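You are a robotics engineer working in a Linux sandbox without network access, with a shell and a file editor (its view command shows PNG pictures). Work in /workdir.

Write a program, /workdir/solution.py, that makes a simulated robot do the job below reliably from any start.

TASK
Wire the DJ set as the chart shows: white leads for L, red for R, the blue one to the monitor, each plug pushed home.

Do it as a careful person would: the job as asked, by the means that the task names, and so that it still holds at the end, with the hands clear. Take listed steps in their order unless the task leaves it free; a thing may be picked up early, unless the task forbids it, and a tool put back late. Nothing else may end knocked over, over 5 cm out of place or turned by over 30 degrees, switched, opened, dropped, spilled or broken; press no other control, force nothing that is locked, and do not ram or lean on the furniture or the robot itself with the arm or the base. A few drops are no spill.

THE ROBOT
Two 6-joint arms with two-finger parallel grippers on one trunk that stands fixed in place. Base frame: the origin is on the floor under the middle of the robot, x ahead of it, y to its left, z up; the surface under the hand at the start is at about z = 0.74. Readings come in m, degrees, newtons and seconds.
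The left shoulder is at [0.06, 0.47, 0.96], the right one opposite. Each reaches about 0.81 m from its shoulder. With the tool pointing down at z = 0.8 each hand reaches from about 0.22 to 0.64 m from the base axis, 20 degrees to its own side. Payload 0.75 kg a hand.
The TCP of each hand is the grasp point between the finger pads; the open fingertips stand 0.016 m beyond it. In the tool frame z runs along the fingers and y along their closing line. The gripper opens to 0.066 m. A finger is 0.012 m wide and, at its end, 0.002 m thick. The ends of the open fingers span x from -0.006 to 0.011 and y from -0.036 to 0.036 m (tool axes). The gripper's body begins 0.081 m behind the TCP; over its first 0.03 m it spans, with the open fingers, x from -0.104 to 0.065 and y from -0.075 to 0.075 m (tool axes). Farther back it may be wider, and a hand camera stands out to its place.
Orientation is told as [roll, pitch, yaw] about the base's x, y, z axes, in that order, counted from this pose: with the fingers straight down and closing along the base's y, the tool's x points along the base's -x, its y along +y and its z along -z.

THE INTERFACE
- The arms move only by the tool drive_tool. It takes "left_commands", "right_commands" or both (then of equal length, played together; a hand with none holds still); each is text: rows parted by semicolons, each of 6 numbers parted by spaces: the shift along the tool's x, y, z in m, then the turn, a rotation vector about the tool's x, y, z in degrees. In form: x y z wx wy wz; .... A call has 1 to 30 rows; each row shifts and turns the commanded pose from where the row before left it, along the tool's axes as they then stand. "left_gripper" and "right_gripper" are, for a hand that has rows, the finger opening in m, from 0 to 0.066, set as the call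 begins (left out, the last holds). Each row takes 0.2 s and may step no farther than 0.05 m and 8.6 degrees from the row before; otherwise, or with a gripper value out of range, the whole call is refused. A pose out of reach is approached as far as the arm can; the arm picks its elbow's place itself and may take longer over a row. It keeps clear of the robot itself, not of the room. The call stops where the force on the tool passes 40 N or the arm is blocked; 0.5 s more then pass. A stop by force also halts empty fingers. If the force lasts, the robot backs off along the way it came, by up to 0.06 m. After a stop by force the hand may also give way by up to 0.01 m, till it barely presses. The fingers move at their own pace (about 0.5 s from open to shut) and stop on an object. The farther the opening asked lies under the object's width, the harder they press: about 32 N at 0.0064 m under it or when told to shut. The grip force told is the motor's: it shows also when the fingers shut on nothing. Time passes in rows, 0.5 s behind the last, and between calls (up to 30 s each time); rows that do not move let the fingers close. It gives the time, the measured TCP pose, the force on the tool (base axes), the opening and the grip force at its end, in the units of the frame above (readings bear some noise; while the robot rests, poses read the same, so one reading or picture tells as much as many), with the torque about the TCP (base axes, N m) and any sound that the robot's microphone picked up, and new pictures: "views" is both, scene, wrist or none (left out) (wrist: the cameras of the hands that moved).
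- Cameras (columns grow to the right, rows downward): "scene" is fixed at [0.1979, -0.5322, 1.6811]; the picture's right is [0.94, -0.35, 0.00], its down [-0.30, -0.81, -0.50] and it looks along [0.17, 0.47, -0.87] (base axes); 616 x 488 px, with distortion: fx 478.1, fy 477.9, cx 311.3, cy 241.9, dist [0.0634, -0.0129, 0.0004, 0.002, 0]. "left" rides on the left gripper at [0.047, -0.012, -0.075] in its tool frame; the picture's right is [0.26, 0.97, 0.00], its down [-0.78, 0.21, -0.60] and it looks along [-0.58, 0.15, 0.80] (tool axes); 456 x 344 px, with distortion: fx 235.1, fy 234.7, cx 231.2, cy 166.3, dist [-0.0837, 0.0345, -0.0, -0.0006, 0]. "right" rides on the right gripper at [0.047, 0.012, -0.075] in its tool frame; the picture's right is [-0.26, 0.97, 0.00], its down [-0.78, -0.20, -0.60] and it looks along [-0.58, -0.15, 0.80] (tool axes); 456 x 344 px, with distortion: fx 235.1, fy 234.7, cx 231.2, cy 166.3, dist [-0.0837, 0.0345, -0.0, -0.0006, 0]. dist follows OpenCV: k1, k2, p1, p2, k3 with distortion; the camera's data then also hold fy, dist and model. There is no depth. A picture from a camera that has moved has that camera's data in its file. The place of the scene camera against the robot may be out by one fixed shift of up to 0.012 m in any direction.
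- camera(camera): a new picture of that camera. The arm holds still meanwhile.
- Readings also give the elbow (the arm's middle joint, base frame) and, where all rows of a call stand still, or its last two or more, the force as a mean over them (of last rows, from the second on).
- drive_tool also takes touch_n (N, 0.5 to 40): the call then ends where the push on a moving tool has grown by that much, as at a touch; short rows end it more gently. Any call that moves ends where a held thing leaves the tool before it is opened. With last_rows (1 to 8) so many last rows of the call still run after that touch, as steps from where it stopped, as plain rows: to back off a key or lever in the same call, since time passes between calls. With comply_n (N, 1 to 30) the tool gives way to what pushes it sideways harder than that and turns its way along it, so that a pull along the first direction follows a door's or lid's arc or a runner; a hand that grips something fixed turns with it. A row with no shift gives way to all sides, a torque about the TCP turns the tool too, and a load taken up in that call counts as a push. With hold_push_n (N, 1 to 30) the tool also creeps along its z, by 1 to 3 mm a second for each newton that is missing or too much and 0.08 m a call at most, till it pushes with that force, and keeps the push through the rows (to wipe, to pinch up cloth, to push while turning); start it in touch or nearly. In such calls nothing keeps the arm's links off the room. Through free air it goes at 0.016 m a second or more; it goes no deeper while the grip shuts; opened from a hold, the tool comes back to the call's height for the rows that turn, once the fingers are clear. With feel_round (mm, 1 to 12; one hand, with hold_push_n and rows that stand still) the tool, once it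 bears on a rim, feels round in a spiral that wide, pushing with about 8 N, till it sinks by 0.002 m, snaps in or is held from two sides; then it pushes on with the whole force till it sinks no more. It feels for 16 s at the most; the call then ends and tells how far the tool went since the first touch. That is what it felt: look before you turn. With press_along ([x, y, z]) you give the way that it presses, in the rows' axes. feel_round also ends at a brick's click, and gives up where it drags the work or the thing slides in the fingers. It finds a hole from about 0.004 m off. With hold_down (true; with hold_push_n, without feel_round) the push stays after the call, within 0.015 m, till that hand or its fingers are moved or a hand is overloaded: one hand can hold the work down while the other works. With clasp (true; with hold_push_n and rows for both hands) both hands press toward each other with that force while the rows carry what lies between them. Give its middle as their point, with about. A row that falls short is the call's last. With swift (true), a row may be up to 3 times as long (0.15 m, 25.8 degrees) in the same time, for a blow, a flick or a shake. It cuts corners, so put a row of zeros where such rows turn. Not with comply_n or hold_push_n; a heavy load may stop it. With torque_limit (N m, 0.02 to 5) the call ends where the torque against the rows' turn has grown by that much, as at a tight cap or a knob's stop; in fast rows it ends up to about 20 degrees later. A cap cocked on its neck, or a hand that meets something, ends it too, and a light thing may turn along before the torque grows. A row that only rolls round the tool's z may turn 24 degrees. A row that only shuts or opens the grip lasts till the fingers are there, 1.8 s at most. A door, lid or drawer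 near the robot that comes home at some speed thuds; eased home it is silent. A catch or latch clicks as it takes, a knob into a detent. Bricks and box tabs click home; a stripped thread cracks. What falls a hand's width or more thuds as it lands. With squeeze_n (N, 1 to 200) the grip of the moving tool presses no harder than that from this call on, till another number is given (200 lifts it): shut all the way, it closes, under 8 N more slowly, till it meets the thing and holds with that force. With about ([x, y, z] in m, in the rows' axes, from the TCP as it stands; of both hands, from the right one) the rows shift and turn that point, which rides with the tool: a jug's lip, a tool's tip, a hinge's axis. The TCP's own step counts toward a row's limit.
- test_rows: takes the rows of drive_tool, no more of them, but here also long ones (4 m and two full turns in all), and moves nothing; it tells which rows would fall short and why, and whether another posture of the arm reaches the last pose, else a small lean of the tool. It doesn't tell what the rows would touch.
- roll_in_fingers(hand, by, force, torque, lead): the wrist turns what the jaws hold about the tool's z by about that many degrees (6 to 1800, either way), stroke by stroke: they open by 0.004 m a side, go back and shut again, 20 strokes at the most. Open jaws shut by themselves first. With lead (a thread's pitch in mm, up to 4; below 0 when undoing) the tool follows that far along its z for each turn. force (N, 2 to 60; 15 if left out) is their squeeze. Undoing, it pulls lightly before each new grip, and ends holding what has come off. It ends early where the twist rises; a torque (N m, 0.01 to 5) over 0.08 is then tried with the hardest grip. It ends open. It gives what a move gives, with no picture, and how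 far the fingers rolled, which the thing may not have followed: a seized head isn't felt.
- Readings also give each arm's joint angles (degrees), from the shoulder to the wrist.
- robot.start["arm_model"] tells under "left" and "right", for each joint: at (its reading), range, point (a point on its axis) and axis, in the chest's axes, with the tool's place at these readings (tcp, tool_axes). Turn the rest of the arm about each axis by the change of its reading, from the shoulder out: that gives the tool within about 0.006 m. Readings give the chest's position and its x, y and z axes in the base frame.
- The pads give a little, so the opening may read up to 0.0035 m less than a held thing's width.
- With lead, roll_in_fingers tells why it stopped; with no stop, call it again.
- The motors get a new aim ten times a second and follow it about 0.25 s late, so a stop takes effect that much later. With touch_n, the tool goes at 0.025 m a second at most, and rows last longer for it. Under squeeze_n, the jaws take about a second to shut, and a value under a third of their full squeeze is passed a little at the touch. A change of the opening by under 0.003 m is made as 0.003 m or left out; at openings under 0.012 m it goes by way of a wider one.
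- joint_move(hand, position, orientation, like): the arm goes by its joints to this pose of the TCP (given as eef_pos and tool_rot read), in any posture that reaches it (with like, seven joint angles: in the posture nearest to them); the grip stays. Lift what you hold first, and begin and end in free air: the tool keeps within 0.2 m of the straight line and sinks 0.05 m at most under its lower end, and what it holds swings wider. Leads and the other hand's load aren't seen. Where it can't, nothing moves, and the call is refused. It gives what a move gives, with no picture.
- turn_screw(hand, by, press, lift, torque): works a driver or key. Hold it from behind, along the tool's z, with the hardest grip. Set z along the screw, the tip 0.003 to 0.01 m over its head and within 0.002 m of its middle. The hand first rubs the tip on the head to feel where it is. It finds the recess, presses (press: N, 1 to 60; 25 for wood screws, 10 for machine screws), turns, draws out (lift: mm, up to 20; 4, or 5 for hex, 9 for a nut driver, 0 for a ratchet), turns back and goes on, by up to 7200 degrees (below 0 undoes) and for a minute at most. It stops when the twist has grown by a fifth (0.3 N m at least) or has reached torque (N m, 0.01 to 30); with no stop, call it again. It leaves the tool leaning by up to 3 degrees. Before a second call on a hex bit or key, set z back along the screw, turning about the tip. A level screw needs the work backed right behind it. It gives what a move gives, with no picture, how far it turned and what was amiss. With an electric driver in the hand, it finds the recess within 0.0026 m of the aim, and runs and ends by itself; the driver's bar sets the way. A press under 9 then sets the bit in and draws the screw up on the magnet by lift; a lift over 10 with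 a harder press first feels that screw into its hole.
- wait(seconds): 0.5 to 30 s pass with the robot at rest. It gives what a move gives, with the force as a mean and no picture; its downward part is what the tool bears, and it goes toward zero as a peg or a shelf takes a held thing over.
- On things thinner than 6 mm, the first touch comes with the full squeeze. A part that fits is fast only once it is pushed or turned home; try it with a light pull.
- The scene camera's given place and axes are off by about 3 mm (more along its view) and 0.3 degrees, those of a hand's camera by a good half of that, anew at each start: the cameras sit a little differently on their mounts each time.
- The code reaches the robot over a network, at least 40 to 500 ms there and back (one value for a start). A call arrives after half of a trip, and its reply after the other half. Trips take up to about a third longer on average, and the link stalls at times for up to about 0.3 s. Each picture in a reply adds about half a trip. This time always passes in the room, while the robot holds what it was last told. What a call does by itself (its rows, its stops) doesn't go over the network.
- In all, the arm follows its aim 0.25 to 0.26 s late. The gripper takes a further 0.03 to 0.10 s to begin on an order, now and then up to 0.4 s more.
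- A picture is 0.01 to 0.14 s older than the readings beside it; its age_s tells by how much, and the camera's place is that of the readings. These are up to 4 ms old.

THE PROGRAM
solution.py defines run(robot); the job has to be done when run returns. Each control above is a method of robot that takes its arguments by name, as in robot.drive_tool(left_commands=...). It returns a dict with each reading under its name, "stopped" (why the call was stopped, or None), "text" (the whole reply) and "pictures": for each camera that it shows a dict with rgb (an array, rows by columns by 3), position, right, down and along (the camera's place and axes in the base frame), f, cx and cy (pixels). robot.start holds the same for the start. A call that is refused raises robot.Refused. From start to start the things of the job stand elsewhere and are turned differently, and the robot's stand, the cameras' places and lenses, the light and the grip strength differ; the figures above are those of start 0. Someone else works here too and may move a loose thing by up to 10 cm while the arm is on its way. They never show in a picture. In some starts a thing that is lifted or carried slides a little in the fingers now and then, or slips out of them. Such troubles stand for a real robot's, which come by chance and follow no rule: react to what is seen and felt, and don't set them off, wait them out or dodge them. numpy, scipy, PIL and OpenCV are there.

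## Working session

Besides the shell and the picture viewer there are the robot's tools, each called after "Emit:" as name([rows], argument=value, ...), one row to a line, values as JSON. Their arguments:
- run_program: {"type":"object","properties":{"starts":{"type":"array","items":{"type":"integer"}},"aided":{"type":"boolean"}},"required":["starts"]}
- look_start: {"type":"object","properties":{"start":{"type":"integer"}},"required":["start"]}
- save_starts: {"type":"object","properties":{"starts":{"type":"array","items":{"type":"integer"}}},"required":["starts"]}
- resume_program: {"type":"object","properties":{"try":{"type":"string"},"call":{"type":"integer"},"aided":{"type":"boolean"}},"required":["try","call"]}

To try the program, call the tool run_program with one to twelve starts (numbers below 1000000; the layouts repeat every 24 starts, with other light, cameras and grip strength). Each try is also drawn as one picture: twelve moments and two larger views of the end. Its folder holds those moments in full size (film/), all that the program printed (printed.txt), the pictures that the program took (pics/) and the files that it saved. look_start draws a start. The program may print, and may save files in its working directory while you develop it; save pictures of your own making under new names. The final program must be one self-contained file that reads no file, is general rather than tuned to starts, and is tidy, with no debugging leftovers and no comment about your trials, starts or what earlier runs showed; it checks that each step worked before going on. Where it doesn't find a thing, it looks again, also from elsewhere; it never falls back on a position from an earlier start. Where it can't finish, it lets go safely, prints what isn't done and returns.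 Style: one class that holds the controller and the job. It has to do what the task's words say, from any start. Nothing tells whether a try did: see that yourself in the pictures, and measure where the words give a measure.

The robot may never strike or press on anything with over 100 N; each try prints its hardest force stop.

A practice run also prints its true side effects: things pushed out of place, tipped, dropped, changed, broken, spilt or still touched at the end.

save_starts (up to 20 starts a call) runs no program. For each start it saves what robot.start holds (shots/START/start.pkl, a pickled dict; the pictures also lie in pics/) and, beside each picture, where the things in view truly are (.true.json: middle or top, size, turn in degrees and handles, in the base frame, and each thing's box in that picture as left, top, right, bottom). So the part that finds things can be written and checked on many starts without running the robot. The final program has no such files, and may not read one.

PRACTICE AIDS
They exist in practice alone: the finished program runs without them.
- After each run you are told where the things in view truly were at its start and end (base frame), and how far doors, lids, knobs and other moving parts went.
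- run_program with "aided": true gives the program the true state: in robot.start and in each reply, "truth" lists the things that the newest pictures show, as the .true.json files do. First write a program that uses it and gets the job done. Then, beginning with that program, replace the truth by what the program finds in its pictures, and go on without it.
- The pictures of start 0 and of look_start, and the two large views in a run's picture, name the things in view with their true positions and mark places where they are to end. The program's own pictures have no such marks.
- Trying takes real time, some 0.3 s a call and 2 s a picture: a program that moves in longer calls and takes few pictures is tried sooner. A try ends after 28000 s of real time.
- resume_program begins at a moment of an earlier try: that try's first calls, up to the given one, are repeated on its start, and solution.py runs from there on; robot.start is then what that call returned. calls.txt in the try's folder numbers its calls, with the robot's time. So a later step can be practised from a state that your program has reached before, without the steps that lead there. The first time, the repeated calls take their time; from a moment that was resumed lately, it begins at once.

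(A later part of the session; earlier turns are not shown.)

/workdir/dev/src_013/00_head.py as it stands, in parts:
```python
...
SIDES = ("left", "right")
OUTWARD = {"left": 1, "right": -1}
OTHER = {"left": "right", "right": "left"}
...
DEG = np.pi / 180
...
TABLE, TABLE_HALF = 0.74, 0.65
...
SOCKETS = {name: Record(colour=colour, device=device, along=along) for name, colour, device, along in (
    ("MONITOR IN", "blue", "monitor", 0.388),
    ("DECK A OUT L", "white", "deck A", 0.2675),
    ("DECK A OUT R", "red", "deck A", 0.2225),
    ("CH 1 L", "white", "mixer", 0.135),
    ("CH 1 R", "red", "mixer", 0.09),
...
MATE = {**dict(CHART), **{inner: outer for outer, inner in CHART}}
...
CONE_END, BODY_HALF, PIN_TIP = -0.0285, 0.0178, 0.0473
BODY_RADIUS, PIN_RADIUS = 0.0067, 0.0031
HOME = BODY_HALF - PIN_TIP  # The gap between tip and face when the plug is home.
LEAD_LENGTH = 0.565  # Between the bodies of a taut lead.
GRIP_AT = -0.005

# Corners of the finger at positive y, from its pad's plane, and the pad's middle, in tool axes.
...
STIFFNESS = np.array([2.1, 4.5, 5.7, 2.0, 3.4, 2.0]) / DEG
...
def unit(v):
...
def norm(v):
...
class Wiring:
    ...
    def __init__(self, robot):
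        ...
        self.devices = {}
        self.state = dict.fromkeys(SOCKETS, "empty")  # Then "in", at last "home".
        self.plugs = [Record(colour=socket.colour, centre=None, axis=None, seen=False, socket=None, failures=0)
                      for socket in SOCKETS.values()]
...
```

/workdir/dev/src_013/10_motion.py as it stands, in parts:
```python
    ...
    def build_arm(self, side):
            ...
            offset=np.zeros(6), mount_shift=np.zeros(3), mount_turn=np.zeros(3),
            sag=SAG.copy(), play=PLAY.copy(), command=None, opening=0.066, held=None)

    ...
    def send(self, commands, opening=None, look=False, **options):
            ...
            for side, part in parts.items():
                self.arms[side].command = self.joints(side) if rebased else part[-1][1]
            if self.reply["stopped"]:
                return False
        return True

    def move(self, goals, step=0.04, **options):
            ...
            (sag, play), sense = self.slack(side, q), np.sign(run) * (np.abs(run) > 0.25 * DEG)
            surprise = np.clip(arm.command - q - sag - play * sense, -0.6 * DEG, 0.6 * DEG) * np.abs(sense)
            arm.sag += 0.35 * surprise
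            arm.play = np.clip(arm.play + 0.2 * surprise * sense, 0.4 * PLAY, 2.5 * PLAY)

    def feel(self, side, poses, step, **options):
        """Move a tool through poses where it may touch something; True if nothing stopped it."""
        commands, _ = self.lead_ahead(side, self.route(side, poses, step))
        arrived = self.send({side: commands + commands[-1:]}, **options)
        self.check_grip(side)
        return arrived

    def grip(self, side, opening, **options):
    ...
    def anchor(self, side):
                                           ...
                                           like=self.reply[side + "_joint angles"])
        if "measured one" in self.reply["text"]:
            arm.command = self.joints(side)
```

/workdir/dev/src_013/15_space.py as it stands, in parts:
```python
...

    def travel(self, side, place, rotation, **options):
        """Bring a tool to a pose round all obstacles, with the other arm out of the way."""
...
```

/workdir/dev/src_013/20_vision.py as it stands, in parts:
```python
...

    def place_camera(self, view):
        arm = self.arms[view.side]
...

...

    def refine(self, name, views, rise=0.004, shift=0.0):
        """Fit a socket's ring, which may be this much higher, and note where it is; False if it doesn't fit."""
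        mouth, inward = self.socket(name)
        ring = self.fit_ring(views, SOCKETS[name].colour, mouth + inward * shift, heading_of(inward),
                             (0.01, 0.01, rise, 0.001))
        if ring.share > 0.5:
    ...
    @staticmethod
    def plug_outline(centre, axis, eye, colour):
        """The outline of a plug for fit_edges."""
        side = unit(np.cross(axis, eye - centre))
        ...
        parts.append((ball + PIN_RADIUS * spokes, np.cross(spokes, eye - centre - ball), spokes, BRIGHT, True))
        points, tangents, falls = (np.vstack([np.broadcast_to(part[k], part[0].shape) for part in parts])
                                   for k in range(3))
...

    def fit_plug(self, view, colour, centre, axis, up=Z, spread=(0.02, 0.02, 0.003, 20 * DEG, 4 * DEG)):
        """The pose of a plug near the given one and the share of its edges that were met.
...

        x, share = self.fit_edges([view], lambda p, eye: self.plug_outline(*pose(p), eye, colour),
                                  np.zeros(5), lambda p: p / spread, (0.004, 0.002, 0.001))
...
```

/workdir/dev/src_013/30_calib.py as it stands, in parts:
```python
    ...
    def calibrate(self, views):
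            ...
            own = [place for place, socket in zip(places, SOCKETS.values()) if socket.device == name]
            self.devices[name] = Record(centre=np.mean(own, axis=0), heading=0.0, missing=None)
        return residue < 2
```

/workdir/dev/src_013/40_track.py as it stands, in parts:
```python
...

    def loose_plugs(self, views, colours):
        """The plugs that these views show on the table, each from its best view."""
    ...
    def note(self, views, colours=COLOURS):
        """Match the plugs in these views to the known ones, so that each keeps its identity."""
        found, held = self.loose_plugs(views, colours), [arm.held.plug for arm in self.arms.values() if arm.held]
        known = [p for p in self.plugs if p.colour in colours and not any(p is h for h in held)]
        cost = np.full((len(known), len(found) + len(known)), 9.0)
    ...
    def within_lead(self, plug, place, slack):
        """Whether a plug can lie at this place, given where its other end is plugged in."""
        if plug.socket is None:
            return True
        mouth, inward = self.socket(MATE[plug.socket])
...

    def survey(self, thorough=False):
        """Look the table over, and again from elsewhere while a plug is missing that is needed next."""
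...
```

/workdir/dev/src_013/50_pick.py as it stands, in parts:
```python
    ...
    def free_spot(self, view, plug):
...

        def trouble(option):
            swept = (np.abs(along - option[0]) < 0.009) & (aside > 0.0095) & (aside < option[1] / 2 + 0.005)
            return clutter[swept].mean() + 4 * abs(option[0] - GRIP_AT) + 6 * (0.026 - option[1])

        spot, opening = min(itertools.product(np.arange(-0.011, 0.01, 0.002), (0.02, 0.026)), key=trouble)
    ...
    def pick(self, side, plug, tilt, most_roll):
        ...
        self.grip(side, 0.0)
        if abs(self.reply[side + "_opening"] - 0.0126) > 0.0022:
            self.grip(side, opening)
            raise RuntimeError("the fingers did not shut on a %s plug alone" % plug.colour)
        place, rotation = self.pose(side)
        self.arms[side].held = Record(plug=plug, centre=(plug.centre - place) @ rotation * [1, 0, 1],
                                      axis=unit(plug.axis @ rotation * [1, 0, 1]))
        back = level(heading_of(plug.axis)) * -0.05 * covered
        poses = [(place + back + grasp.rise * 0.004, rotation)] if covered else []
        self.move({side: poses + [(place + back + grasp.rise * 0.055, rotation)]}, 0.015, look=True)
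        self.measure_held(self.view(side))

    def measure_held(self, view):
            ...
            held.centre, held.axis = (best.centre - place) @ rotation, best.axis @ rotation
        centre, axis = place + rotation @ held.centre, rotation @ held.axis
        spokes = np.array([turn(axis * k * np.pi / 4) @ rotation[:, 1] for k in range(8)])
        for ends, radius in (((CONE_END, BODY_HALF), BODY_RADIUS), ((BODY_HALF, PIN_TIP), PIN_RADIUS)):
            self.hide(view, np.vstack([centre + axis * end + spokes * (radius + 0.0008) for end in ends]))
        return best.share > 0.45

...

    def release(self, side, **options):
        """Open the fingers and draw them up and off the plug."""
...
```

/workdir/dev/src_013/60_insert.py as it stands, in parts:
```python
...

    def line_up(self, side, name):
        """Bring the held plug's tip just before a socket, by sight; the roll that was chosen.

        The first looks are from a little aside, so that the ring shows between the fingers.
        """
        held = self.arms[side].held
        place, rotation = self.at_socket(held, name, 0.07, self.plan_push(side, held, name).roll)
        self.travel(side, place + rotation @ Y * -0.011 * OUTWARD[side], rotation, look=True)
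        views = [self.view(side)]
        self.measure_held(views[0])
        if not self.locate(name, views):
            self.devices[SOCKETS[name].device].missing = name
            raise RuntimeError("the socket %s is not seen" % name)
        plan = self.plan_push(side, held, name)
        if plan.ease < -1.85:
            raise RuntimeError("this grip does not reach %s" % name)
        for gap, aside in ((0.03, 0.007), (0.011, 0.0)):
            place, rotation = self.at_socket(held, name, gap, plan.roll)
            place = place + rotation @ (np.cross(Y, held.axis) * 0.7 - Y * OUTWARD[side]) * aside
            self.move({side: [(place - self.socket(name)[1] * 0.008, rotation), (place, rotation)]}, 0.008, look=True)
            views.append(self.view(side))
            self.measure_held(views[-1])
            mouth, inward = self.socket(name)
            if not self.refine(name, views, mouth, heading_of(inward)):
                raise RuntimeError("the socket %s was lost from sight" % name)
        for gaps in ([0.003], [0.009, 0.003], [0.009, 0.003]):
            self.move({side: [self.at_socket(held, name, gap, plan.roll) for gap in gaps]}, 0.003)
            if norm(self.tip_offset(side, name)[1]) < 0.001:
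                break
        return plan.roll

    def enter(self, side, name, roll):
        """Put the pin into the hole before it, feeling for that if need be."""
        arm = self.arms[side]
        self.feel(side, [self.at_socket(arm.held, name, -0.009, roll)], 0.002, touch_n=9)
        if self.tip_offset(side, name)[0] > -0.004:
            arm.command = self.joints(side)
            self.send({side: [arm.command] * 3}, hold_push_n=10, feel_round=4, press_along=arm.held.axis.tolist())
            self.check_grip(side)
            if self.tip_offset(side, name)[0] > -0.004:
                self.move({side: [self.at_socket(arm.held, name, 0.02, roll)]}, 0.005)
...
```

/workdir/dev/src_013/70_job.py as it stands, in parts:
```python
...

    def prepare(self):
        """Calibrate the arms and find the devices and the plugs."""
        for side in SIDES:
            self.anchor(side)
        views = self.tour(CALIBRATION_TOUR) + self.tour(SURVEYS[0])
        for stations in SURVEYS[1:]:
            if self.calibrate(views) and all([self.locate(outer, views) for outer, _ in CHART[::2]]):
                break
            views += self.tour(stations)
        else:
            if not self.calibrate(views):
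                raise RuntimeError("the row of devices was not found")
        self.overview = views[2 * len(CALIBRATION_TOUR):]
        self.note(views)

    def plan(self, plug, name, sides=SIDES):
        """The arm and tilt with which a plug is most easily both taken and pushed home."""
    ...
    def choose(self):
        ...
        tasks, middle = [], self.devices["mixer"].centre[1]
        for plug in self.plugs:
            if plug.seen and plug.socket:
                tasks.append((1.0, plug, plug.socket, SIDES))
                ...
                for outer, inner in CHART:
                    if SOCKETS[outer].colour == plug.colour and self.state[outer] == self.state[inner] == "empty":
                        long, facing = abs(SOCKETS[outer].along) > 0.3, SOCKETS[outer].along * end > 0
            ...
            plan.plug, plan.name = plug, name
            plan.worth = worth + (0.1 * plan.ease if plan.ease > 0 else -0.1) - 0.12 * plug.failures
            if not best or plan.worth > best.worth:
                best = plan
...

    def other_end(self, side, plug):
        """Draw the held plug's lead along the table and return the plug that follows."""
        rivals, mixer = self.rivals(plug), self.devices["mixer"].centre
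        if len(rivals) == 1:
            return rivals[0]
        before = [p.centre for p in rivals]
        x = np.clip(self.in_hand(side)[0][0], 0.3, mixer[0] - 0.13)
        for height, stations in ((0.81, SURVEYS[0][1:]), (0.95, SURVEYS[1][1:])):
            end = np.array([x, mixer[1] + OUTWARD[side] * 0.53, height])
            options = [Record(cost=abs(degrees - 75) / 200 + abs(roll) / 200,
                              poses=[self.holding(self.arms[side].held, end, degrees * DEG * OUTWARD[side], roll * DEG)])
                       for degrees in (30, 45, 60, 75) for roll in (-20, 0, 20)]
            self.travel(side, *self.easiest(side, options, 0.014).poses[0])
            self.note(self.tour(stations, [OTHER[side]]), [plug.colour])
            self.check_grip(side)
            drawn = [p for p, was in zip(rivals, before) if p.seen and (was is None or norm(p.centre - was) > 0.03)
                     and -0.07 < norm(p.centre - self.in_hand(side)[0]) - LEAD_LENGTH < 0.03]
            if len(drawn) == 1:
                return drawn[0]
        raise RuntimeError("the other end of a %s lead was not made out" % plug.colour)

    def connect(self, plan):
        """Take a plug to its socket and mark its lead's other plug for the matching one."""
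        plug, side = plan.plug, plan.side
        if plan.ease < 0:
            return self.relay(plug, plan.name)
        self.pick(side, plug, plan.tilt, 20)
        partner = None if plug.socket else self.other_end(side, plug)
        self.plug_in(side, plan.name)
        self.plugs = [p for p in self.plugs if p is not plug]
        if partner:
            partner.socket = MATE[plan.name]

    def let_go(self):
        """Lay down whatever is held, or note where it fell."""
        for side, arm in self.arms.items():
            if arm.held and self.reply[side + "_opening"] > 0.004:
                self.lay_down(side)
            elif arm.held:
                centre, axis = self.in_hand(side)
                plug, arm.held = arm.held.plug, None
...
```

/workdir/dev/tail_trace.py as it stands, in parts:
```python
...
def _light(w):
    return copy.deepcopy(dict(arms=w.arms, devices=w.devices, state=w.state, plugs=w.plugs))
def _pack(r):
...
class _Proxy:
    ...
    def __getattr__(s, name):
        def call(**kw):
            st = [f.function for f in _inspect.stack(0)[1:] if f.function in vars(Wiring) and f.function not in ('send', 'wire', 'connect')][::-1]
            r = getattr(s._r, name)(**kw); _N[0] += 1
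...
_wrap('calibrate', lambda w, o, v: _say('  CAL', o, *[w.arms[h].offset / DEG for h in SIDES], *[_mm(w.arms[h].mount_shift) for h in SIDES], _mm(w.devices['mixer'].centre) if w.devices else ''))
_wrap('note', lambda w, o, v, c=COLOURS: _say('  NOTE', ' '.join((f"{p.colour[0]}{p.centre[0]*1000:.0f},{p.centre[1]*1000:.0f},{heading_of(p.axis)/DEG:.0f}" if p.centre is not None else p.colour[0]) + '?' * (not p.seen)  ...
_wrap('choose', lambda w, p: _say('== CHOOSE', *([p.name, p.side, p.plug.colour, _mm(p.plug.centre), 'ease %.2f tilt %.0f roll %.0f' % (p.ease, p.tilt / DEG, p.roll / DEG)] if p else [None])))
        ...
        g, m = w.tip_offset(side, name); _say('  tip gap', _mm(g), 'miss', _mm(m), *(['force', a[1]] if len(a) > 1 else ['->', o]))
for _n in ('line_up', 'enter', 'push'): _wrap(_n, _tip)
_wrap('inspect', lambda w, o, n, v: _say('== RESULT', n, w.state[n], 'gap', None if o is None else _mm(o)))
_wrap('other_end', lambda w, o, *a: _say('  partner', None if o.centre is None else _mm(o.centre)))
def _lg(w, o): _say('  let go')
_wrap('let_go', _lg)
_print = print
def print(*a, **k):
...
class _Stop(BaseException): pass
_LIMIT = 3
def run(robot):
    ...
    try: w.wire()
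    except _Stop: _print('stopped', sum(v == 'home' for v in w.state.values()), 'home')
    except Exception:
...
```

```bash
cat > /workdir/dev/ed.py <<'E'
import os
os.chdir('/workdir/src')
def edit(f,*pairs):
    s=open(f).read()
    for a,b in pairs:
        if s.count(a)!=1: print('FAILED',f,s.count(a),repr(a[:90])); continue
        s=s.replace(a,b)
    open(f,'w').write(s)
def cut(f,a,b,new):
    s=open(f).read()
    try: i=s.index(a); j=s.index(b,i) if b else len(s)
    except ValueError: print('FAILED cut',f,a,b); open('/tmp/failed_cut.txt','a').write(new); return
    open(f,'w').write(s[:i]+new+s[j:])
E
cd /workdir/dev; python3 - <<'E'
from ed import *
edit('00_head.py',
('GRIP_AT = -0.005\n','GRIP_AT, SHOVE_AT = -0.005, -0.029  # Where the pads hold the body, and where they lie behind it.\n'),
('''dict.fromkeys(SOCKETS, "empty")  # Then "in", at last "home".''','''dict.fromkeys(SOCKETS, "empty")  # Then "in", "home" and at last "checked".
        self.checks = dict.fromkeys(SOCKETS, 0)'''),
('socket=None, failures=0)','socket=None, tries=0, misgrips=0)'))

edit('10_motion.py',
('command=None, opening=0.066, held=None)','command=None, adrift=True, opening=0.066, held=None)'),
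('''                self.arms[side].command = self.joints(side) if rebased else part[-1][1]
''','''                self.arms[side].command = self.joints(side) if rebased else part[-1][1]
                self.arms[side].adrift |= rebased or bool(self.reply["stopped"])
'''),
('''* np.abs(sense)
            arm.sag += 0.35 * surprise
''','''* np.abs(sense)
            surprise *= not arm.adrift
            arm.sag += 0.35 * surprise
'''),
('''        """Move a tool through poses where it may touch something; True if nothing stopped it."""
        commands, _ = self.lead_ahead(side, self.route(side, poses, step))
        arrived = self.send({side: commands + commands[-1:]}, **options)
        self.check_grip(side)
        return arrived
''','''        """Move a tool through poses where it may touch something."""
        commands, _ = self.lead_ahead(side, self.route(side, poses, step))
        if not self.send({side: commands + commands[-1:]}, **options):
            raise RuntimeError(self.reply["stopped"])
        self.check_grip(side)
'''),
('''        if "measured one" in self.reply["text"]:
            arm.command = self.joints(side)
''','''        arm.adrift = "measured one" in self.reply["text"]
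        if arm.adrift:
            arm.command = self.joints(side)
'''))

edit('15_space.py',
('''    def travel(self''','''    def viewpoint(self, side, point, short):
        """A pose from which a hand's camera sees a point well, at least this much short of it."""
        shoulder = self.arms[side].shoulder * [1, 1, 0]
        away = point * [1, 1, 0] - shoulder
        reach = np.clip(norm(away) - short, 0.22, 0.47)
        tilt = np.clip(np.arctan2(norm(away) - reach + 0.03, 0.3) - 45 * DEG, -25 * DEG, 15 * DEG)
        return shoulder + unit(away) * reach + Z * 0.97, attitude(heading_of(away), tilt)

    def travel(self'''))

edit('20_vision.py',
('''    def refine(self, name, views, rise=0.004, shift=0.0):''','''    def refine(self, name, views, rise=0.004):'''),
('''mouth + inward * shift, heading_of(inward),
                             (0.01, 0.01, rise, 0.001))''','''mouth, heading_of(inward), (0.01, 0.01, rise, 0.001))'''),
('''    def place_camera(self, view):''','''    def hide_plug(self, view, centre, axis, bare=True):
        """Mark what lies behind a plug, and behind its pin if that is bare, as not seen."""
        spokes = np.array([turn(axis * k * np.pi / 4) @ unit(np.cross(axis, Z)) for k in range(8)])
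        for *ends, radius in ((CONE_END, BODY_HALF, BODY_RADIUS), (BODY_HALF, PIN_TIP, PIN_RADIUS))[:1 + bare]:
            self.hide(view, np.vstack([centre + axis * end + spokes * (radius + 0.0008) for end in ends]))

    def place_camera(self, view):'''),
('''    def plug_outline(centre, axis, eye, colour):
        """The outline of a plug for fit_edges."""''','''    def plug_outline(centre, axis, eye, colour, bare=True):
        """The outline of a plug for fit_edges, with its pin if that is bare."""'''),
('''        points, tangents, falls = (np.vstack([np.broadcast_to''','''        parts = [part for part in parts if bare or not part[4]]
        points, tangents, falls = (np.vstack([np.broadcast_to'''),
('''spread=(0.02, 0.02, 0.003, 20 * DEG, 4 * DEG)):''','''spread=(0.02, 0.02, 0.003, 20 * DEG, 4 * DEG), bare=True):'''),
('''self.plug_outline(*pose(p), eye, colour),''','''self.plug_outline(*pose(p), eye, colour, bare),'''))

edit('30_calib.py',('heading=0.0, missing=None)','heading=0.0, lost=True)'))

edit('40_track.py',
('''    def loose_plugs(self, views, colours):''','''    def look_at(self, point, short):
        """A view of a point by the nearer hand."""
        side = min(SIDES, key=lambda s: norm(point - self.arms[s].shoulder))
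        self.travel(side, *self.viewpoint(side, point, short), opening=0.066, look=True)
        return self.view(side)

    def loose(self):
        """The plugs that are in no socket."""
        return [plug for plug in self.plugs if self.state.get(plug.socket, "empty") == "empty"]

    def plugs_on_table(self, views, colours):'''),
('self.loose_plugs(views, colours)','self.plugs_on_table(views, colours)'),
('known = [p for p in self.plugs if','known = [p for p in self.loose() if'),
('''        if plug.socket is None:
            return True''','''        if plug.socket is None or self.state[MATE[plug.socket]] == "empty":
            return True'''))
cut('40_track.py','    def survey(',None,'''    def survey(self, thorough):
        """Look the table over, and again from elsewhere while a plug is missing that is needed next."""
        def missing():
            return [plug for plug in self.loose() if not plug.seen and (thorough or plug.socket)]

        self.overview = []
        for stations, short in zip(SURVEYS, (0.12, 0.03, 0.22)):
            self.overview += self.tour(stations)
            self.note(self.overview)
            for plug in missing()[:3]:
                if plug.centre is not None and not plug.seen:
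                    self.overview.append(self.look_at(plug.centre, short))
                    self.note(self.overview, [plug.colour])
            if not missing():
                break

    def find_devices(self, views):
        """Locate the lost devices by an empty socket, in these views or else in new ones."""
        for title, device in self.devices.items():
            names = [name for name in SOCKETS if SOCKETS[name].device == title and self.state[name] == "empty"]
            for short in (None, 0.22, 0.3, 0.16):
                if names and device.lost:
                    views = views + [self.look_at(device.centre, short)] if short else views
                    device.lost = not any(self.locate(name, views) for name in names)

''')

edit('50_pick.py',
('''        def trouble(option):
            swept = (np.abs(along - option[0]) < 0.009) & (aside > 0.0095) & (aside < option[1] / 2 + 0.005)
            return clutter[swept].mean() + 4 * abs(option[0] - GRIP_AT) + 6 * (0.026 - option[1])
''','''        liked = ((GRIP_AT, 0.026), (0.001, 0.02), (-0.011, 0.02), (0.009, 0.026))[plug.misgrips % 4]

        def trouble(option):
            swept = (np.abs(along - option[0]) < 0.009) & (aside > 0.0095) & (aside < option[1] / 2 + 0.005)
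            return clutter[swept].mean() + (8 + 12 * plug.misgrips) * np.abs(np.subtract(option, liked)).sum()
'''),
('''        if abs(self.reply[side + "_opening"] - 0.0126) > 0.0022:
            self.grip(side, opening)
            raise RuntimeError("the fingers did not shut on a %s plug alone" % plug.colour)
        place, rotation = self.pose(side)
''','''        place, rotation = self.pose(side)
        if self.reply[side + "_opening"] > 0.0148:
            self.feel(side, [(place + grasp.rise * 0.012 - plug.axis * 0.02, rotation)], 0.004)
        if abs(self.reply[side + "_opening"] - 0.0126) > 0.0022:
            plug.misgrips, plug.seen = plug.misgrips + 1, False
            self.release(side)
            raise RuntimeError("the fingers did not shut on a %s plug alone" % plug.colour)
'''),
('''        centre, axis = place + rotation @ held.centre, rotation @ held.axis
        spokes = np.array([turn(axis * k * np.pi / 4) @ rotation[:, 1] for k in range(8)])
        for ends, radius in (((CONE_END, BODY_HALF), BODY_RADIUS), ((BODY_HALF, PIN_TIP), PIN_RADIUS)):
            self.hide(view, np.vstack([centre + axis * end + spokes * (radius + 0.0008) for end in ends]))
''','''        self.hide_plug(view, place + rotation @ held.centre, rotation @ held.axis)
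'''))
cut('50_pick.py','    def release(',None,'''    def release(self, side):
        """Open the fingers and draw them up and off the plug."""
        self.arms[side].held = None
        self.grip(side, 0.026)
        place, rotation = self.pose(side)
        rise = unit(Z - rotation[:, 1] * rotation[2, 1])
        back = rotation[:, 0] * [1, 1, 0] * 0.012
        self.move({side: [(place + rise * 0.02, rotation), (place + rise * 0.05 + back, rotation)]}, 0.012)

''')

cut('60_insert.py','    def line_up(',None,'''    def line_up(self, side, name):
        """Bring the held plug's tip before a socket, by sight; the roll that was chosen.

        The first looks are from a little aside, so that the ring shows between the fingers.
        """
        held, device = self.arms[side].held, self.devices[SOCKETS[name].device]
        place, rotation = self.at_socket(held, name, 0.07, self.plan_push(side, held, name).roll)
        self.travel(side, place + rotation @ Y * -0.011 * OUTWARD[side], rotation, look=True)
        views = [self.view(side)]
        self.measure_held(views[0])
        if not (self.search(name, views, 0.016, [device.heading]) and self.refine(name, views)):
            device.lost = True
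            raise RuntimeError("the socket %s is not seen" % name)
        plan = self.plan_push(side, held, name)
        if plan.ease < -1.85:
            raise RuntimeError("this grip does not reach %s" % name)
        for gap, aside in ((0.03, 0.007), (0.012, 0.0)):
            place, rotation = self.at_socket(held, name, gap, plan.roll)
            place = place + rotation @ (np.cross(Y, held.axis) * 0.7 - Y * OUTWARD[side]) * aside
            self.move({side: [(place - level(device.heading) * 0.008, rotation), (place, rotation)]}, 0.008, look=True)
            views.append(self.view(side))
            self.measure_held(views[-1])
            if not self.refine(name, views):
                raise RuntimeError("the socket %s was lost from sight" % name)
        return plan.roll

    def push(self, side, name, roll, force):
        """Push along a socket's axis: each joint is bent by just the share of the force that it bears."""
        arm, inward = self.arms[side], self.socket(name)[1]
        place, rotation = self.at_socket(arm.held, name, self.tip_offset(side, name)[0] - 0.004, roll)
        q, load = self.solve(side, place, rotation), force * (inward - 0.03 * Z)
        jacobian = self.forward(side, q + arm.offset, True)
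        bend = jacobian.T @ np.r_[load, np.cross(rotation @ arm.held.centre, load)] / STIFFNESS
        sliding = np.clip(np.linalg.solve(jacobian, np.r_[inward, 0, 0, 0]) / 0.5, -1, 1)
        sag, play = self.slack(side, q)
        command = q + sag + play * sliding + bend
        self.send({side: list(np.linspace(arm.command, command, 3)[1:]) + [command]})

    def press(self, side, name, roll, goal, force, most):
        """Push on, harder whenever the plug sticks; the force with which its gap got under goal, or None."""
        gap = self.tip_offset(side, name)[0]
        while gap > goal:
            if force > most or self.snapped or self.reply["stopped"] or self.reply[side + "_opening"] < 0.002:
                return None
            self.push(side, name, roll, force)
            before, gap = gap, self.tip_offset(side, name)[0]
            force += 4 * (before - gap < 0.0015)
        return force

    def ease_off(self, side, **options):
        q = self.joints(side)
        self.send({side: list(np.linspace(self.arms[side].command, q + self.slack(side, q)[0], 3)[1:])}, **options)

    def enter(self, side, name, roll):
        """Put the pin into the hole before it; False if it only meets the face.

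        Pictures tell a socket's direction better than its distance, so a touch corrects the latter.
        """
        held, device = self.arms[side].held, self.devices[SOCKETS[name].device]
        self.snapped = False
        for aside, up in ((0, 0), (0, 0), (0, 2), (0, -4), (2, 2), (-4, 0)):
            device.centre += (level(device.heading + np.pi / 2) * aside + Z * up) / 1000
            for gaps in ([0.005], [0.012, 0.005], [0.012, 0.005]):
                self.move({side: [self.at_socket(held, name, gap, roll) for gap in gaps]}, 0.003)
                if norm(self.tip_offset(side, name)[1]) < 0.001:
                    break
            self.feel(side, [self.at_socket(held, name, -0.003, roll)], 0.002)
            if self.press(side, name, roll, -0.009, 0, 4) is not None:
                return True
            touch = self.tip_offset(side, name)[0] + 0.001
            self.move({side: [self.at_socket(held, name, touch + 0.012, roll)]}, 0.005, look=True)
            view = self.view(side)
            self.measure_held(view)
            sight = self.socket(name)[0] - view.place
            device.centre -= sight * touch / (sight @ level(device.heading))
        return False

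    def push_home(self, side, name, roll):
        """Push the held plug until it snaps or slides in the fingers, and follow a device that gives way."""
        held, device = self.arms[side].held, self.devices[SOCKETS[name].device]
        stood, lay, force = device.centre.copy(), held.centre, 0
        for _ in range(8):
            force = self.press(side, name, roll, HOME - 0.004, force, 32)
            self.ease_off(side, look=True)
            self.measure_held(self.view(side))
            beyond = HOME - self.tip_offset(side, name)[0]
            if beyond > 0.003:
                device.centre += level(device.heading) * (beyond + 0.004 * (not self.snapped))
            if self.snapped or force is None or norm(held.centre - lay) > 0.008 or norm(device.centre - stood) > 0.05:
                break
        device.lost |= norm(device.centre - stood) > 0.005

    def plug_in(self, side, name):
        """Plug the held plug into a socket and let go of it."""
        for _ in range(2):
            roll = self.line_up(side, name)
            if self.enter(side, name, roll):
                self.push_home(side, name, roll)
                if self.snapped or self.tip_offset(side, name)[0] < -0.015 or self.reply[side + "_opening"] < 0.01:
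                    self.state[name] = "home" if self.snapped else "in"
                    return self.release(side)
                self.move({side: [self.at_socket(self.arms[side].held, name, 0.03, roll)]}, 0.005)
                break
        self.devices[SOCKETS[name].device].lost = True
        raise RuntimeError("the pin did not go into %s" % name)

    # ---- Checking ----

    def inspect(self, name, view):
        """The gap of the plug that a view shows in a socket, or None."""
        (mouth, inward), colour = self.socket(name), SOCKETS[name].colour
        fits = [self.fit_plug(view, colour, mouth - inward * (gap + PIN_TIP), inward, Z,
                              (0.005, 0.003, 0.001, 3 * DEG, 2 * DEG), False) for gap in HOME + np.arange(-1, 5) * 0.005]
        plug = max(fits, key=lambda fit: fit.share)
        if plug.share < 0.5:
            return None
        self.hide_plug(view, plug.centre, plug.axis, False)
        if not self.refine(name, [view], 0.001):
            return None
        lines = np.column_stack([inward, unit(plug.centre - view.place)])
        return np.linalg.lstsq(lines, self.socket(name)[0] - view.place, rcond=None)[0][0] - PIN_TIP

    def check(self, name):
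        """Look how a plug sits in its socket, and push it home from behind unless it is."""
        self.checks[name] += 1
        plug = next(plug for plug in self.plugs if plug.socket == name)
        holds = [self.usual_hold(degrees * DEG, SHOVE_AT) for degrees in (20, 28, 36)]
        plan, held = max(((self.plan_push(side, held, name), held) for held in holds for side in SIDES),
                         key=lambda pair: pair[0].ease)
        side, inward, gap = plan.side, self.socket(name)[1], None
        for back, aside, up in ((0.015, 0.0, 0.04), (0.0, 0.012, 0.07), (0.04, -0.012, 0.04)):
            place, rotation = self.at_socket(held, name, HOME + back, plan.roll)
            self.travel(side, place + np.cross(Z, inward) * aside + Z * up, rotation, opening=0.05, look=True)
            gap = self.inspect(name, self.view(side))
            if gap is not None:
                break
            if self.search(name, [self.view(side)], 0.01, [heading_of(inward)]):
                self.state[name], plug.seen = "empty", False
                plug.centre, plug.axis = np.r_[(self.socket(name)[0] - inward * 0.05)[:2], TABLE + BODY_RADIUS], inward
                raise RuntimeError("the plug has come out of %s" % name)
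        if self.state[name] == "home" and (gap is None or gap < HOME + 0.003):
            self.state[name] = "checked"
            return
        gap = HOME + 0.012 if gap is None else gap
        place, rotation = self.at_socket(held, name, gap, plan.roll)
        self.move({side: [(place + Z * 0.03, rotation)]}, 0.015, opening=0.024)
        self.feel(side, [(place + Z * 0.01, rotation), (place, rotation)], 0.005)
        self.grip(side, 0.0)
        self.arms[side].held, held.plug, self.snapped = held, plug, False
        self.press(side, name, plan.roll, HOME - 0.016, 0, 30)
        self.ease_off(side)
        self.state[name] = "home" if self.snapped or gap < HOME + 0.002 else "in"
        self.release(side)

''')

cut('70_job.py','    def prepare(','    def plan(','''    def prepare(self):
        """Calibrate the arms and find the devices and the plugs."""
        views = self.tour(CALIBRATION_TOUR)
        for stations in SURVEYS:
            self.overview = self.tour(stations)
            views += self.overview
            if self.calibrate(views):
                self.note(views)
                self.find_devices(views)
                return True
        raise RuntimeError("the row of devices was not found")

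''')
edit('70_job.py',
('''        for plug in self.plugs:
            if plug.seen and plug.socket:''','''        taken = [plug.socket for plug in self.plugs]
        for plug in self.loose():
            if plug.seen and plug.socket:'''),
('plug.failures\n            if not best','plug.tries\n            if not best'),
('''self.state[outer] == self.state[inner] == "empty":''','''outer not in taken:'''))
cut('70_job.py','    def other_end(',None,'''    def other_end(self, side, plug):
        """Draw the held plug's lead along the table and return the plug that follows."""
        rivals, mixer, other = self.rivals(plug), self.devices["mixer"].centre, OTHER[side]
        if len(rivals) == 1:
            rivals[0].seen = False
            return rivals[0]
        before = [p.centre for p in rivals if p.centre is not None]
        end = np.array([np.clip(self.in_hand(side)[0][0], 0.3, mixer[0] - 0.13), mixer[1] + OUTWARD[side] * 0.53, 0.81])
        options = [Record(cost=abs(degrees - 75) / 200 + abs(roll) / 200,
                          poses=[self.holding(self.arms[side].held, end, degrees * DEG * OUTWARD[side], roll * DEG)])
                   for degrees in (30, 45, 60, 75) for roll in (-20, 0, 20)]
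        self.travel(side, *self.easiest(side, options, 0.014).poses[0])
        for ahead, short in ((0.0, 0.14), (-0.07, 0.05), (0.07, 0.08), (0.0, 0.25)):
            point = end + X * ahead - Y * OUTWARD[side] * (LEAD_LENGTH - 0.01)
            self.move({other: self.way(other, *self.viewpoint(other, point, short))}, opening=0.066, look=True)
            self.note([self.view(other)], [plug.colour])
            self.check_grip(side)
            drawn = [p for p in rivals if p.seen and all(norm(p.centre - was) > 0.025 for was in before)
                     and -0.07 < norm(p.centre - end) - LEAD_LENGTH < 0.03 and p.axis @ unit(p.centre - end) > 0.3]
            if len(drawn) == 1:
                return drawn[0]
        raise RuntimeError("the other end of a %s lead was not made out" % plug.colour)

    def connect(self, plan):
        """Take a plug to its socket and mark its lead's other plug for the matching one."""
        plug, side = plan.plug, plan.side
        plug.tries += 1
        if plan.ease < 0:
            return self.relay(plug, plan.name)
        self.pick(side, plug, plan.tilt, 20)
        if not plug.socket:
            self.other_end(side, plug).socket, plug.socket = MATE[plan.name], plan.name
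        if self.plan_push(side, self.arms[side].held, plan.name).ease < -1.8:
            return self.lay_down(side, plan.name)
        self.plug_in(side, plan.name)

    def next_plan(self):
        """The next plug's plan, after looking round unless the open leads' plugs have just been seen."""
        self.find_devices([])
        awaited = [plug for plug in self.loose() if plug.socket]
        if any(plug.tries for plug in self.plugs) and not (awaited and all(plug.seen for plug in awaited)):
            self.survey(False)
        plan = self.choose()
        if not plan:
            self.survey(True)
        return plan or self.choose()

    def step(self):
        """Do the next piece of the job; False if none is left."""
        unsure = [name for name, state in self.state.items() if state in ("in", "home") and self.checks[name] < 4]
        urgent = [name for name in unsure if self.state[name] == "in"]
        loose = [plug for plug in self.loose() if plug.tries < 10]
        if urgent or unsure and not loose:
            self.check((urgent or unsure)[0])
        elif loose:
            plan = self.next_plan()
            if not plan:
                for plug in loose:
                    plug.tries += 4
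                raise RuntimeError("no plug is found to go on with")
            self.connect(plan)
        return bool(unsure or loose)

    def let_go(self):
        """Lay down whatever is held, or note where it fell, and steady an arm that was stopped."""
        for side, arm in self.arms.items():
            if arm.held and self.reply[side + "_opening"] < 0.004:
                centre, axis = self.in_hand(side)
                plug, arm.held = arm.held.plug, None
                plug.centre, plug.axis, plug.seen = np.r_[centre[:2], TABLE + BODY_RADIUS], axis, False
            if arm.adrift:
                place, rotation = self.pose(side)
                if place[2] < 0.86:
                    self.move({side: [(place + Z * 0.04 - X * 0.02, rotation)]}, 0.012)
                self.anchor(side)
            if arm.held:
                self.lay_down(side, arm.held.plug.socket)

    def withdraw(self):
        self.tour(SURVEYS[0][:1])
        return True

    def attempt(self, action):
        """The result of an action begun with free hands, or None after a setback."""
        try:
            self.let_go()
            return action()
        except (RuntimeError, self.robot.Refused) as setback:
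            print("Setback:", setback)
            return None

    def wire(self):
        """Do the job, take the hands away and print what isn't done."""
        if self.attempt(self.prepare) or self.attempt(self.prepare):
            for _ in range(80):
                if self.attempt(self.step) is False:
                    break
        if not any(self.attempt(self.withdraw) for _ in range(3)):
            for side in SIDES:
                self.grip(side, 0.03)
        undone = [name for name, state in self.state.items() if state not in ("home", "checked")]
        print("Not done: " + ", ".join(undone) if undone else "All plugs are home.")


def run(robot):
    Wiring(robot).wire()
''')
E
cd /workdir/src; grep -n "failures\|missing\b" *.py | head; cd ../dev; python3 - <<'E'
s=open('tail_trace.py').read()
s=s.replace("('send', 'wire', 'connect')","('send', 'wire', 'connect', 'attempt', 'step', 'next_plan', 'plug_in', 'press')")
s=s.replace("dict(arms=w.arms, devices=w.devices, state=w.state, plugs=w.plugs)","dict(arms=w.arms, devices=w.devices, state=w.state, plugs=w.plugs, checks=w.checks)")
s=s.replace("for p in w.plugs if p.colour in c)))","for p in w.loose() if p.colour in c)))")
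s=s.replace("for _n in ('line_up', 'enter', 'push'): _wrap(_n, _tip)","""for _n in ('line_up', 'enter', 'push', 'push_home'): _wrap(_n, _tip)
_wrap('plug_in', lambda w, o, s, n: _say('== RESULT', n, w.state[n], 'device', _mm(w.devices[SOCKETS[n].device].centre)))
_wrap('locate', lambda w, o, n, v: _say('  locate', n, o, _mm(w.socket(n)[0]), '%.0f' % (heading_of(w.socket(n)[1]) / DEG)))""")
s=s.replace("_say('== RESULT', n, w.state[n], 'gap'","_say('== INSPECT', n, w.state[n], 'gap'")
s=s.replace("def _lg(w, o): _say('  let go')\n_wrap('let_go', _lg)\n","")
s=s.replace("sum(v == 'home' for v in w.state.values())","sum(v in ('home', 'checked') for v in w.state.values())")
s=s.replace("_LIMIT = 3","_LIMIT = 5")
open('tail_trace.py','w').write(s)
E
python3 build.py tail_trace.py; python3 -m pyflakes core.py 2>&1 | head; python3 -c "import core"
```

```text
40_track.py:70:        """Look the table over, and again from elsewhere while a plug is missing that is needed next."""
40_track.py:71:        def missing():
40_track.py:78:            for plug in missing()[:3]:
40_track.py:82:            if not missing():
python3.13: No module named pyflakes
```

Emit:
run_program(starts=[0,2,5,11,12,23], aided=true)

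```text
start 0: the program ran to its end; ended at 554 s after 229 calls; force stops 0; side effects: set white2 lead b is still touched; picture: runs/014_start0/film.png
truly, at the start (base frame, m): white lead middle [0.482, -0.047, 0.743]; white plug middle [0.465, 0.237, 0.747], turned 8.0 degrees; white plug middle [0.499, -0.33, 0.747], turned 8.0 degrees; red lead middle [0.387, 0.043, 0.743]; red plug middle [0.376, 0.326, 0.747], turned 33.0 degrees; red plug middle [0.389, -0.238, 0.747], turned 7.0 degrees; white lead middle [0.395, -0.094, 0.744]; white plug middle [0.355, 0.187, 0.747], turned 12.0 degrees; white plug middle [0.421, -0.378, 0.747], turned -176.0 degrees; red lead middle [0.335, 0.096, 0.743]; red plug middle [0.328, 0.38, 0.747], turned 176.0 degrees; red plug middle [0.342, -0.188, 0.747], turned 177.0 degrees; blue lead middle [0.307, -0.113, 0.743]; blue plug middle [0.311, 0.172, 0.747], turned 0.0 degrees; blue plug middle [0.31, -0.396, 0.747], turned 178.0 degrees; white lead middle [0.282, 0.008, 0.743]
truly, at the end (base frame, m): white lead middle [0.425, -0.228, 0.769]; white plug middle [0.517, -0.12, 0.785], turned -90.0 degrees; white plug middle [0.517, -0.253, 0.785], turned 90.0 degrees; red lead middle [0.381, 0.15, 0.762]; red plug middle [0.517, 0.193, 0.785], turned 86.0 degrees; red plug middle [0.517, 0.06, 0.785], turned -93.0 degrees; white lead middle [0.226, 0.38, 0.756]; white plug middle [0.288, 0.35, 0.747], turned -28.0 degrees; white plug middle [0.37, 0.512, 0.809], turned -22.0 degrees; red lead middle [0.367, -0.245, 0.763]; red plug middle [0.517, -0.165, 0.785], turned -89.0 degrees; red plug middle [0.518, -0.298, 0.785], turned -92.0 degrees; blue lead middle [0.296, -0.324, 0.743]; blue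 plug middle [0.3, -0.041, 0.747], turned 6.0 degrees; blue plug middle [0.324, -0.605, 0.747], turned -174.0 degrees; white lead middle [0.273, 0.008, 0.743]
Setback: a white plug is not where it was
Setback: a red plug is not where it was
Setback: a white plug is not where it was
Setback: the other end of a white lead was not made out
Setback: the other end of a white lead was not made out
stopped 6 home

start 2: the program ran to its end; ended at 664 s after 340 calls; force stops 0; side effects: none; picture: runs/014_start2/film.png
truly, at the start (base frame, m): white lead middle [0.439, -0.157, 0.744]; white plug middle [0.495, 0.118, 0.747], turned -17.0 degrees; white plug middle [0.436, -0.438, 0.747], turned -178.0 degrees; red lead middle [0.462, -0.001, 0.743]; red plug middle [0.439, 0.281, 0.747], turned 178.0 degrees; red plug middle [0.478, -0.283, 0.747], turned -4.0 degrees; white lead middle [0.37, -0.062, 0.744]; white plug middle [0.371, 0.219, 0.747], turned 174.0 degrees; white plug middle [0.374, -0.346, 0.747], turned -1.0 degrees; red lead middle [0.377, 0.098, 0.743]; red plug middle [0.414, 0.377, 0.747], turned 169.0 degrees; red plug middle [0.348, -0.182, 0.747], turned 177.0 degrees; blue lead middle [0.328, -0.072, 0.744]; blue plug middle [0.397, 0.199, 0.752], turned -14.0 degrees; blue plug middle [0.319, -0.354, 0.747], turned 178.0 degrees; white lead middle [0.288, 0.053, 0.743]
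truly, at the end (base frame, m): white lead middle [0.383, -0.244, 0.755]; white plug middle [0.518, -0.042, 0.748], turned -172.0 degrees; white plug middle [0.321, -0.489, 0.747], turned -177.0 degrees; red lead middle [0.376, -0.266, 0.763]; red plug middle [0.518, -0.298, 0.785], turned 92.0 degrees; white lead middle [0.383, 0.191, 0.762]; white plug middle [0.518, 0.239, 0.785], turned -91.0 degrees; white plug middle [0.518, 0.104, 0.785], turned 91.0 degrees; red lead middle [0.4, 0.108, 0.764]; red plug middle [0.517, 0.194, 0.785], turned 86.0 degrees; red plug middle [0.518, 0.06, 0.785], turned -91.0 degrees; blue lead middle [0.303, -0.069, 0.743]; blue plug middle [0.316, 0.215, 0.747], turned 1.0 degrees; blue plug middle [0.293, -0.353, 0.747], turned -176.0 degrees; white lead middle [0.286, 0.053, 0.743]; white plug middle [0.315, 0.336, 0.747], turned -7.0 degrees
Setback: the other end of a white lead was not made out
Setback: a red plug is not where it was
Setback: a white plug is not where it was
Setback: the other end of a white lead was not made out
Setback: a white plug is out of reach
stopped 6 home

start 5: the program ran to its end; ended at 401 s after 180 calls; force stops 0; side effects: none; picture: runs/014_start5/film.png
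truly, at the start (base frame, m): white lead middle [0.459, 0.036, 0.743]; white plug middle [0.469, 0.319, 0.747], turned -4.0 degrees; white plug middle [0.463, -0.248, 0.747], turned 8.0 degrees; red lead middle [0.415, 0.101, 0.743]; red plug middle [0.411, 0.382, 0.747], turned 14.0 degrees; red plug middle [0.417, -0.18, 0.747], turned 4.0 degrees; white lead middle [0.38, -0.007, 0.743]; white plug middle [0.364, 0.271, 0.747], turned 4.0 degrees; white plug middle [0.391, -0.29, 0.747], turned 2.0 degrees; red lead middle [0.401, 0.145, 0.745]; red plug middle [0.459, 0.416, 0.747], turned -178.0 degrees; red plug middle [0.337, -0.125, 0.747], turned -1.0 degrees; blue lead middle [0.316, 0.147, 0.743]; blue plug middle [0.319, 0.432, 0.747], turned 5.0 degrees; blue plug middle [0.31, -0.136, 0.747], turned 177.0 degrees; white lead middle [0.269, 0.152, 0.744]
truly, at the end (base frame, m): white lead middle [0.459, 0.036, 0.743]; white plug middle [0.463, -0.248, 0.747], turned 8.0 degrees; red lead middle [0.385, -0.177, 0.764]; red plug middle [0.518, -0.065, 0.785], turned -90.0 degrees; red plug middle [0.518, -0.199, 0.785], turned 96.0 degrees; white lead middle [0.359, 0.187, 0.761]; white plug middle [0.435, -0.045, 0.747], turned -131.0 degrees; red lead middle [0.368, 0.217, 0.761]; red plug middle [0.518, 0.298, 0.785], turned 89.0 degrees; red plug middle [0.517, 0.16, 0.785], turned 91.0 degrees; blue lead middle [0.313, 0.148, 0.743]; blue plug middle [0.319, 0.433, 0.747], turned 2.0 degrees; blue plug middle [0.31, -0.136, 0.747], turned 177.0 degrees; white lead middle [0.269, 0.152, 0.744]; white plug middle [0.277, 0.434, 0.747], turned 3.0 degrees; white plug middle [0.222, -0.121, 0.747], turned -110.0 degrees
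Setback: a white plug is not where it was
Setback: a white plug is not where it was
Setback: a red plug is not where it was
Setback: a red plug is not where it was
Setback: a white plug is not where it was
stopped 5 home

start 11: the program ran to its end; ended at 434 s after 203 calls; force stops 0; side effects: none; picture: runs/014_start11/film.png
truly, at the start (base frame, m): white lead middle [0.426, -0.103, 0.745]; white plug middle [0.311, 0.154, 0.747], turned -141.0 degrees; white plug middle [0.467, -0.379, 0.747], turned -3.0 degrees; red lead middle [0.395, 0.049, 0.743]; red plug middle [0.378, 0.333, 0.747], turned 172.0 degrees; red plug middle [0.413, -0.234, 0.747], turned 11.0 degrees; white lead middle [0.468, -0.019, 0.743]; white plug middle [0.436, 0.262, 0.747], turned 179.0 degrees; white plug middle [0.498, -0.301, 0.747], turned 12.0 degrees; red lead middle [0.444, -0.068, 0.744]; red plug middle [0.496, 0.209, 0.747], turned 168.0 degrees; red plug middle [0.407, -0.349, 0.747], turned -7.0 degrees; blue lead middle [0.319, -0.003, 0.743]; blue plug middle [0.322, 0.28, 0.747], turned 8.0 degrees; blue plug middle [0.306, -0.284, 0.747], turned 173.0 degrees; white lead middle [0.281, 0.096, 0.743]
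truly, at the end (base frame, m): white lead middle [0.387, -0.159, 0.748]; white plug middle [0.279, 0.056, 0.748], turned -163.0 degrees; white plug middle [0.487, -0.376, 0.747], turned -10.0 degrees; red lead middle [0.373, -0.237, 0.76]; red plug middle [0.518, -0.165, 0.785], turned -91.0 degrees; red plug middle [0.518, -0.297, 0.785], turned -101.0 degrees; white lead middle [0.383, -0.235, 0.767]; white plug middle [0.518, -0.12, 0.785], turned -90.0 degrees; white plug middle [0.517, -0.252, 0.785], turned 91.0 degrees; red lead middle [0.387, 0.152, 0.763]; red plug middle [0.518, 0.193, 0.785], turned 89.0 degrees; red plug middle [0.516, 0.06, 0.785], turned -90.0 degrees; blue lead middle [0.296, -0.002, 0.743]; blue plug middle [0.321, 0.282, 0.747], turned -7.0 degrees; blue plug middle [0.242, -0.278, 0.747], turned 160.0 degrees; white lead middle [0.28, 0.097, 0.743]
Setback: a red plug is not where it was
Setback: a white plug is not where it was
Setback: a red plug is not where it was
Setback: a white plug is not where it was
Setback: a white plug is not where it was
stopped 6 home

start 12: the program ran to its end; ended at 399 s after 146 calls; force stops 0; side effects: set white2 lead is still touched; picture: runs/014_start12/film.png
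truly, at the start (base frame, m): white lead middle [0.413, -0.022, 0.743]; white plug middle [0.407, 0.262, 0.747], turned 7.0 degrees; white plug middle [0.419, -0.306, 0.747], turned 6.0 degrees; red lead middle [0.382, 0.067, 0.745]; red plug middle [0.363, 0.347, 0.747], turned 1.0 degrees; red plug middle [0.371, -0.212, 0.747], turned 169.0 degrees; white lead middle [0.398, -0.127, 0.744]; white plug middle [0.399, 0.155, 0.748], turned -41.0 degrees; white plug middle [0.418, -0.411, 0.747], turned -177.0 degrees; red lead middle [0.303, 0.072, 0.743]; red plug middle [0.308, 0.356, 0.747], turned 174.0 degrees; red plug middle [0.299, -0.212, 0.747], turned 175.0 degrees; blue lead middle [0.232, -0.058, 0.743]; blue plug middle [0.243, 0.225, 0.747], turned 3.0 degrees; blue plug middle [0.213, -0.34, 0.747], turned 176.0 degrees; white lead middle [0.209, 0.079, 0.746]
truly, at the end (base frame, m): white lead middle [0.381, 0.004, 0.743]; white plug middle [0.409, 0.285, 0.747], turned -7.0 degrees; white plug middle [0.422, -0.273, 0.747], turned -177.0 degrees; red lead middle [0.335, -0.122, 0.753]; red plug middle [0.371, 0.141, 0.747], turned -8.0 degrees; red plug middle [0.464, -0.258, 0.785], turned -92.0 degrees; white lead middle [0.358, 0.165, 0.762]; white plug middle [0.463, 0.295, 0.785], turned -9.0 degrees; red lead middle [0.286, 0.074, 0.743]; red plug middle [0.307, 0.355, 0.747], turned 132.0 degrees; red plug middle [0.299, -0.21, 0.747], turned 173.0 degrees; blue lead middle [0.224, -0.056, 0.743]; blue plug middle [0.219, 0.228, 0.747], turned 1.0 degrees; blue plug middle [0.213, -0.34, 0.747], turned 175.0 degrees; white lead middle [0.206, 0.08, 0.746]; white plug middle [0.201, -0.203, 0.747], turned 180.0 degrees
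Setback: a white plug is not where it was
Setback: a white plug is not where it was
Setback: a white plug is not where it was
Setback: a red plug is not where it was
Setback: stopped in row 15 (left hand): the arm was blocked; the commanded pose is now the measured one
stopped 3 home

start 23: the program ran to its end; ended at 305 s after 116 calls; force stops 0; side effects: none; picture: runs/014_start23/film.png
truly, at the start (base frame, m): white lead middle [0.469, 0.123, 0.746]; white plug middle [0.503, 0.381, 0.747], turned -36.0 degrees; white plug middle [0.51, -0.151, 0.747], turned 178.0 degrees; red lead middle [0.449, 0.265, 0.744]; red plug middle [0.433, 0.549, 0.747], turned 5.0 degrees; red plug middle [0.465, -0.018, 0.751], turned -162.0 degrees; white lead middle [0.475, 0.046, 0.743]; white plug middle [0.543, 0.322, 0.747], turned 131.0 degrees; white plug middle [0.416, -0.232, 0.747], turned -2.0 degrees; red lead middle [0.4, 0.147, 0.743]; red plug middle [0.392, 0.431, 0.747], turned 176.0 degrees; red plug middle [0.409, -0.137, 0.747], turned 177.0 degrees; blue lead middle [0.361, 0.068, 0.743]; blue plug middle [0.356, 0.352, 0.747], turned 5.0 degrees; blue plug middle [0.364, -0.216, 0.747], turned 179.0 degrees; white lead middle [0.323, 0.186, 0.743]
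truly, at the end (base frame, m): white lead middle [0.233, 0.495, 0.629]; white plug middle [0.406, 0.542, 0.748], turned -57.0 degrees; red lead middle [0.428, 0.399, 0.744]; red plug middle [0.317, 0.655, 0.747], turned -155.0 degrees; red plug middle [0.467, 0.127, 0.747], turned -3.0 degrees; white lead middle [0.437, 0.513, 0.745]; white plug middle [0.356, 0.674, 0.747], turned 180.0 degrees; white plug middle [0.432, 0.64, 0.747], turned -138.0 degrees; red lead middle [0.391, 0.016, 0.753]; red plug middle [0.399, 0.268, 0.747], turned -7.0 degrees; red plug middle [0.567, -0.1, 0.785], turned -90.0 degrees; blue lead middle [0.361, 0.068, 0.743]; blue plug middle [0.356, 0.352, 0.747], turned 5.0 degrees; blue plug middle [0.364, -0.216, 0.747], turned 179.0 degrees; white lead middle [0.324, 0.185, 0.743]; white plug middle [0.321, 0.467, 0.747], turned 15.0 degrees
Setback: the other end of a white lead was not made out
Setback: the other end of a white lead was not made out
Setback: the other end of a red lead was not made out
Setback: the other end of a white lead was not made out
Setback: a red plug is not where it was
stopped 1 home
```

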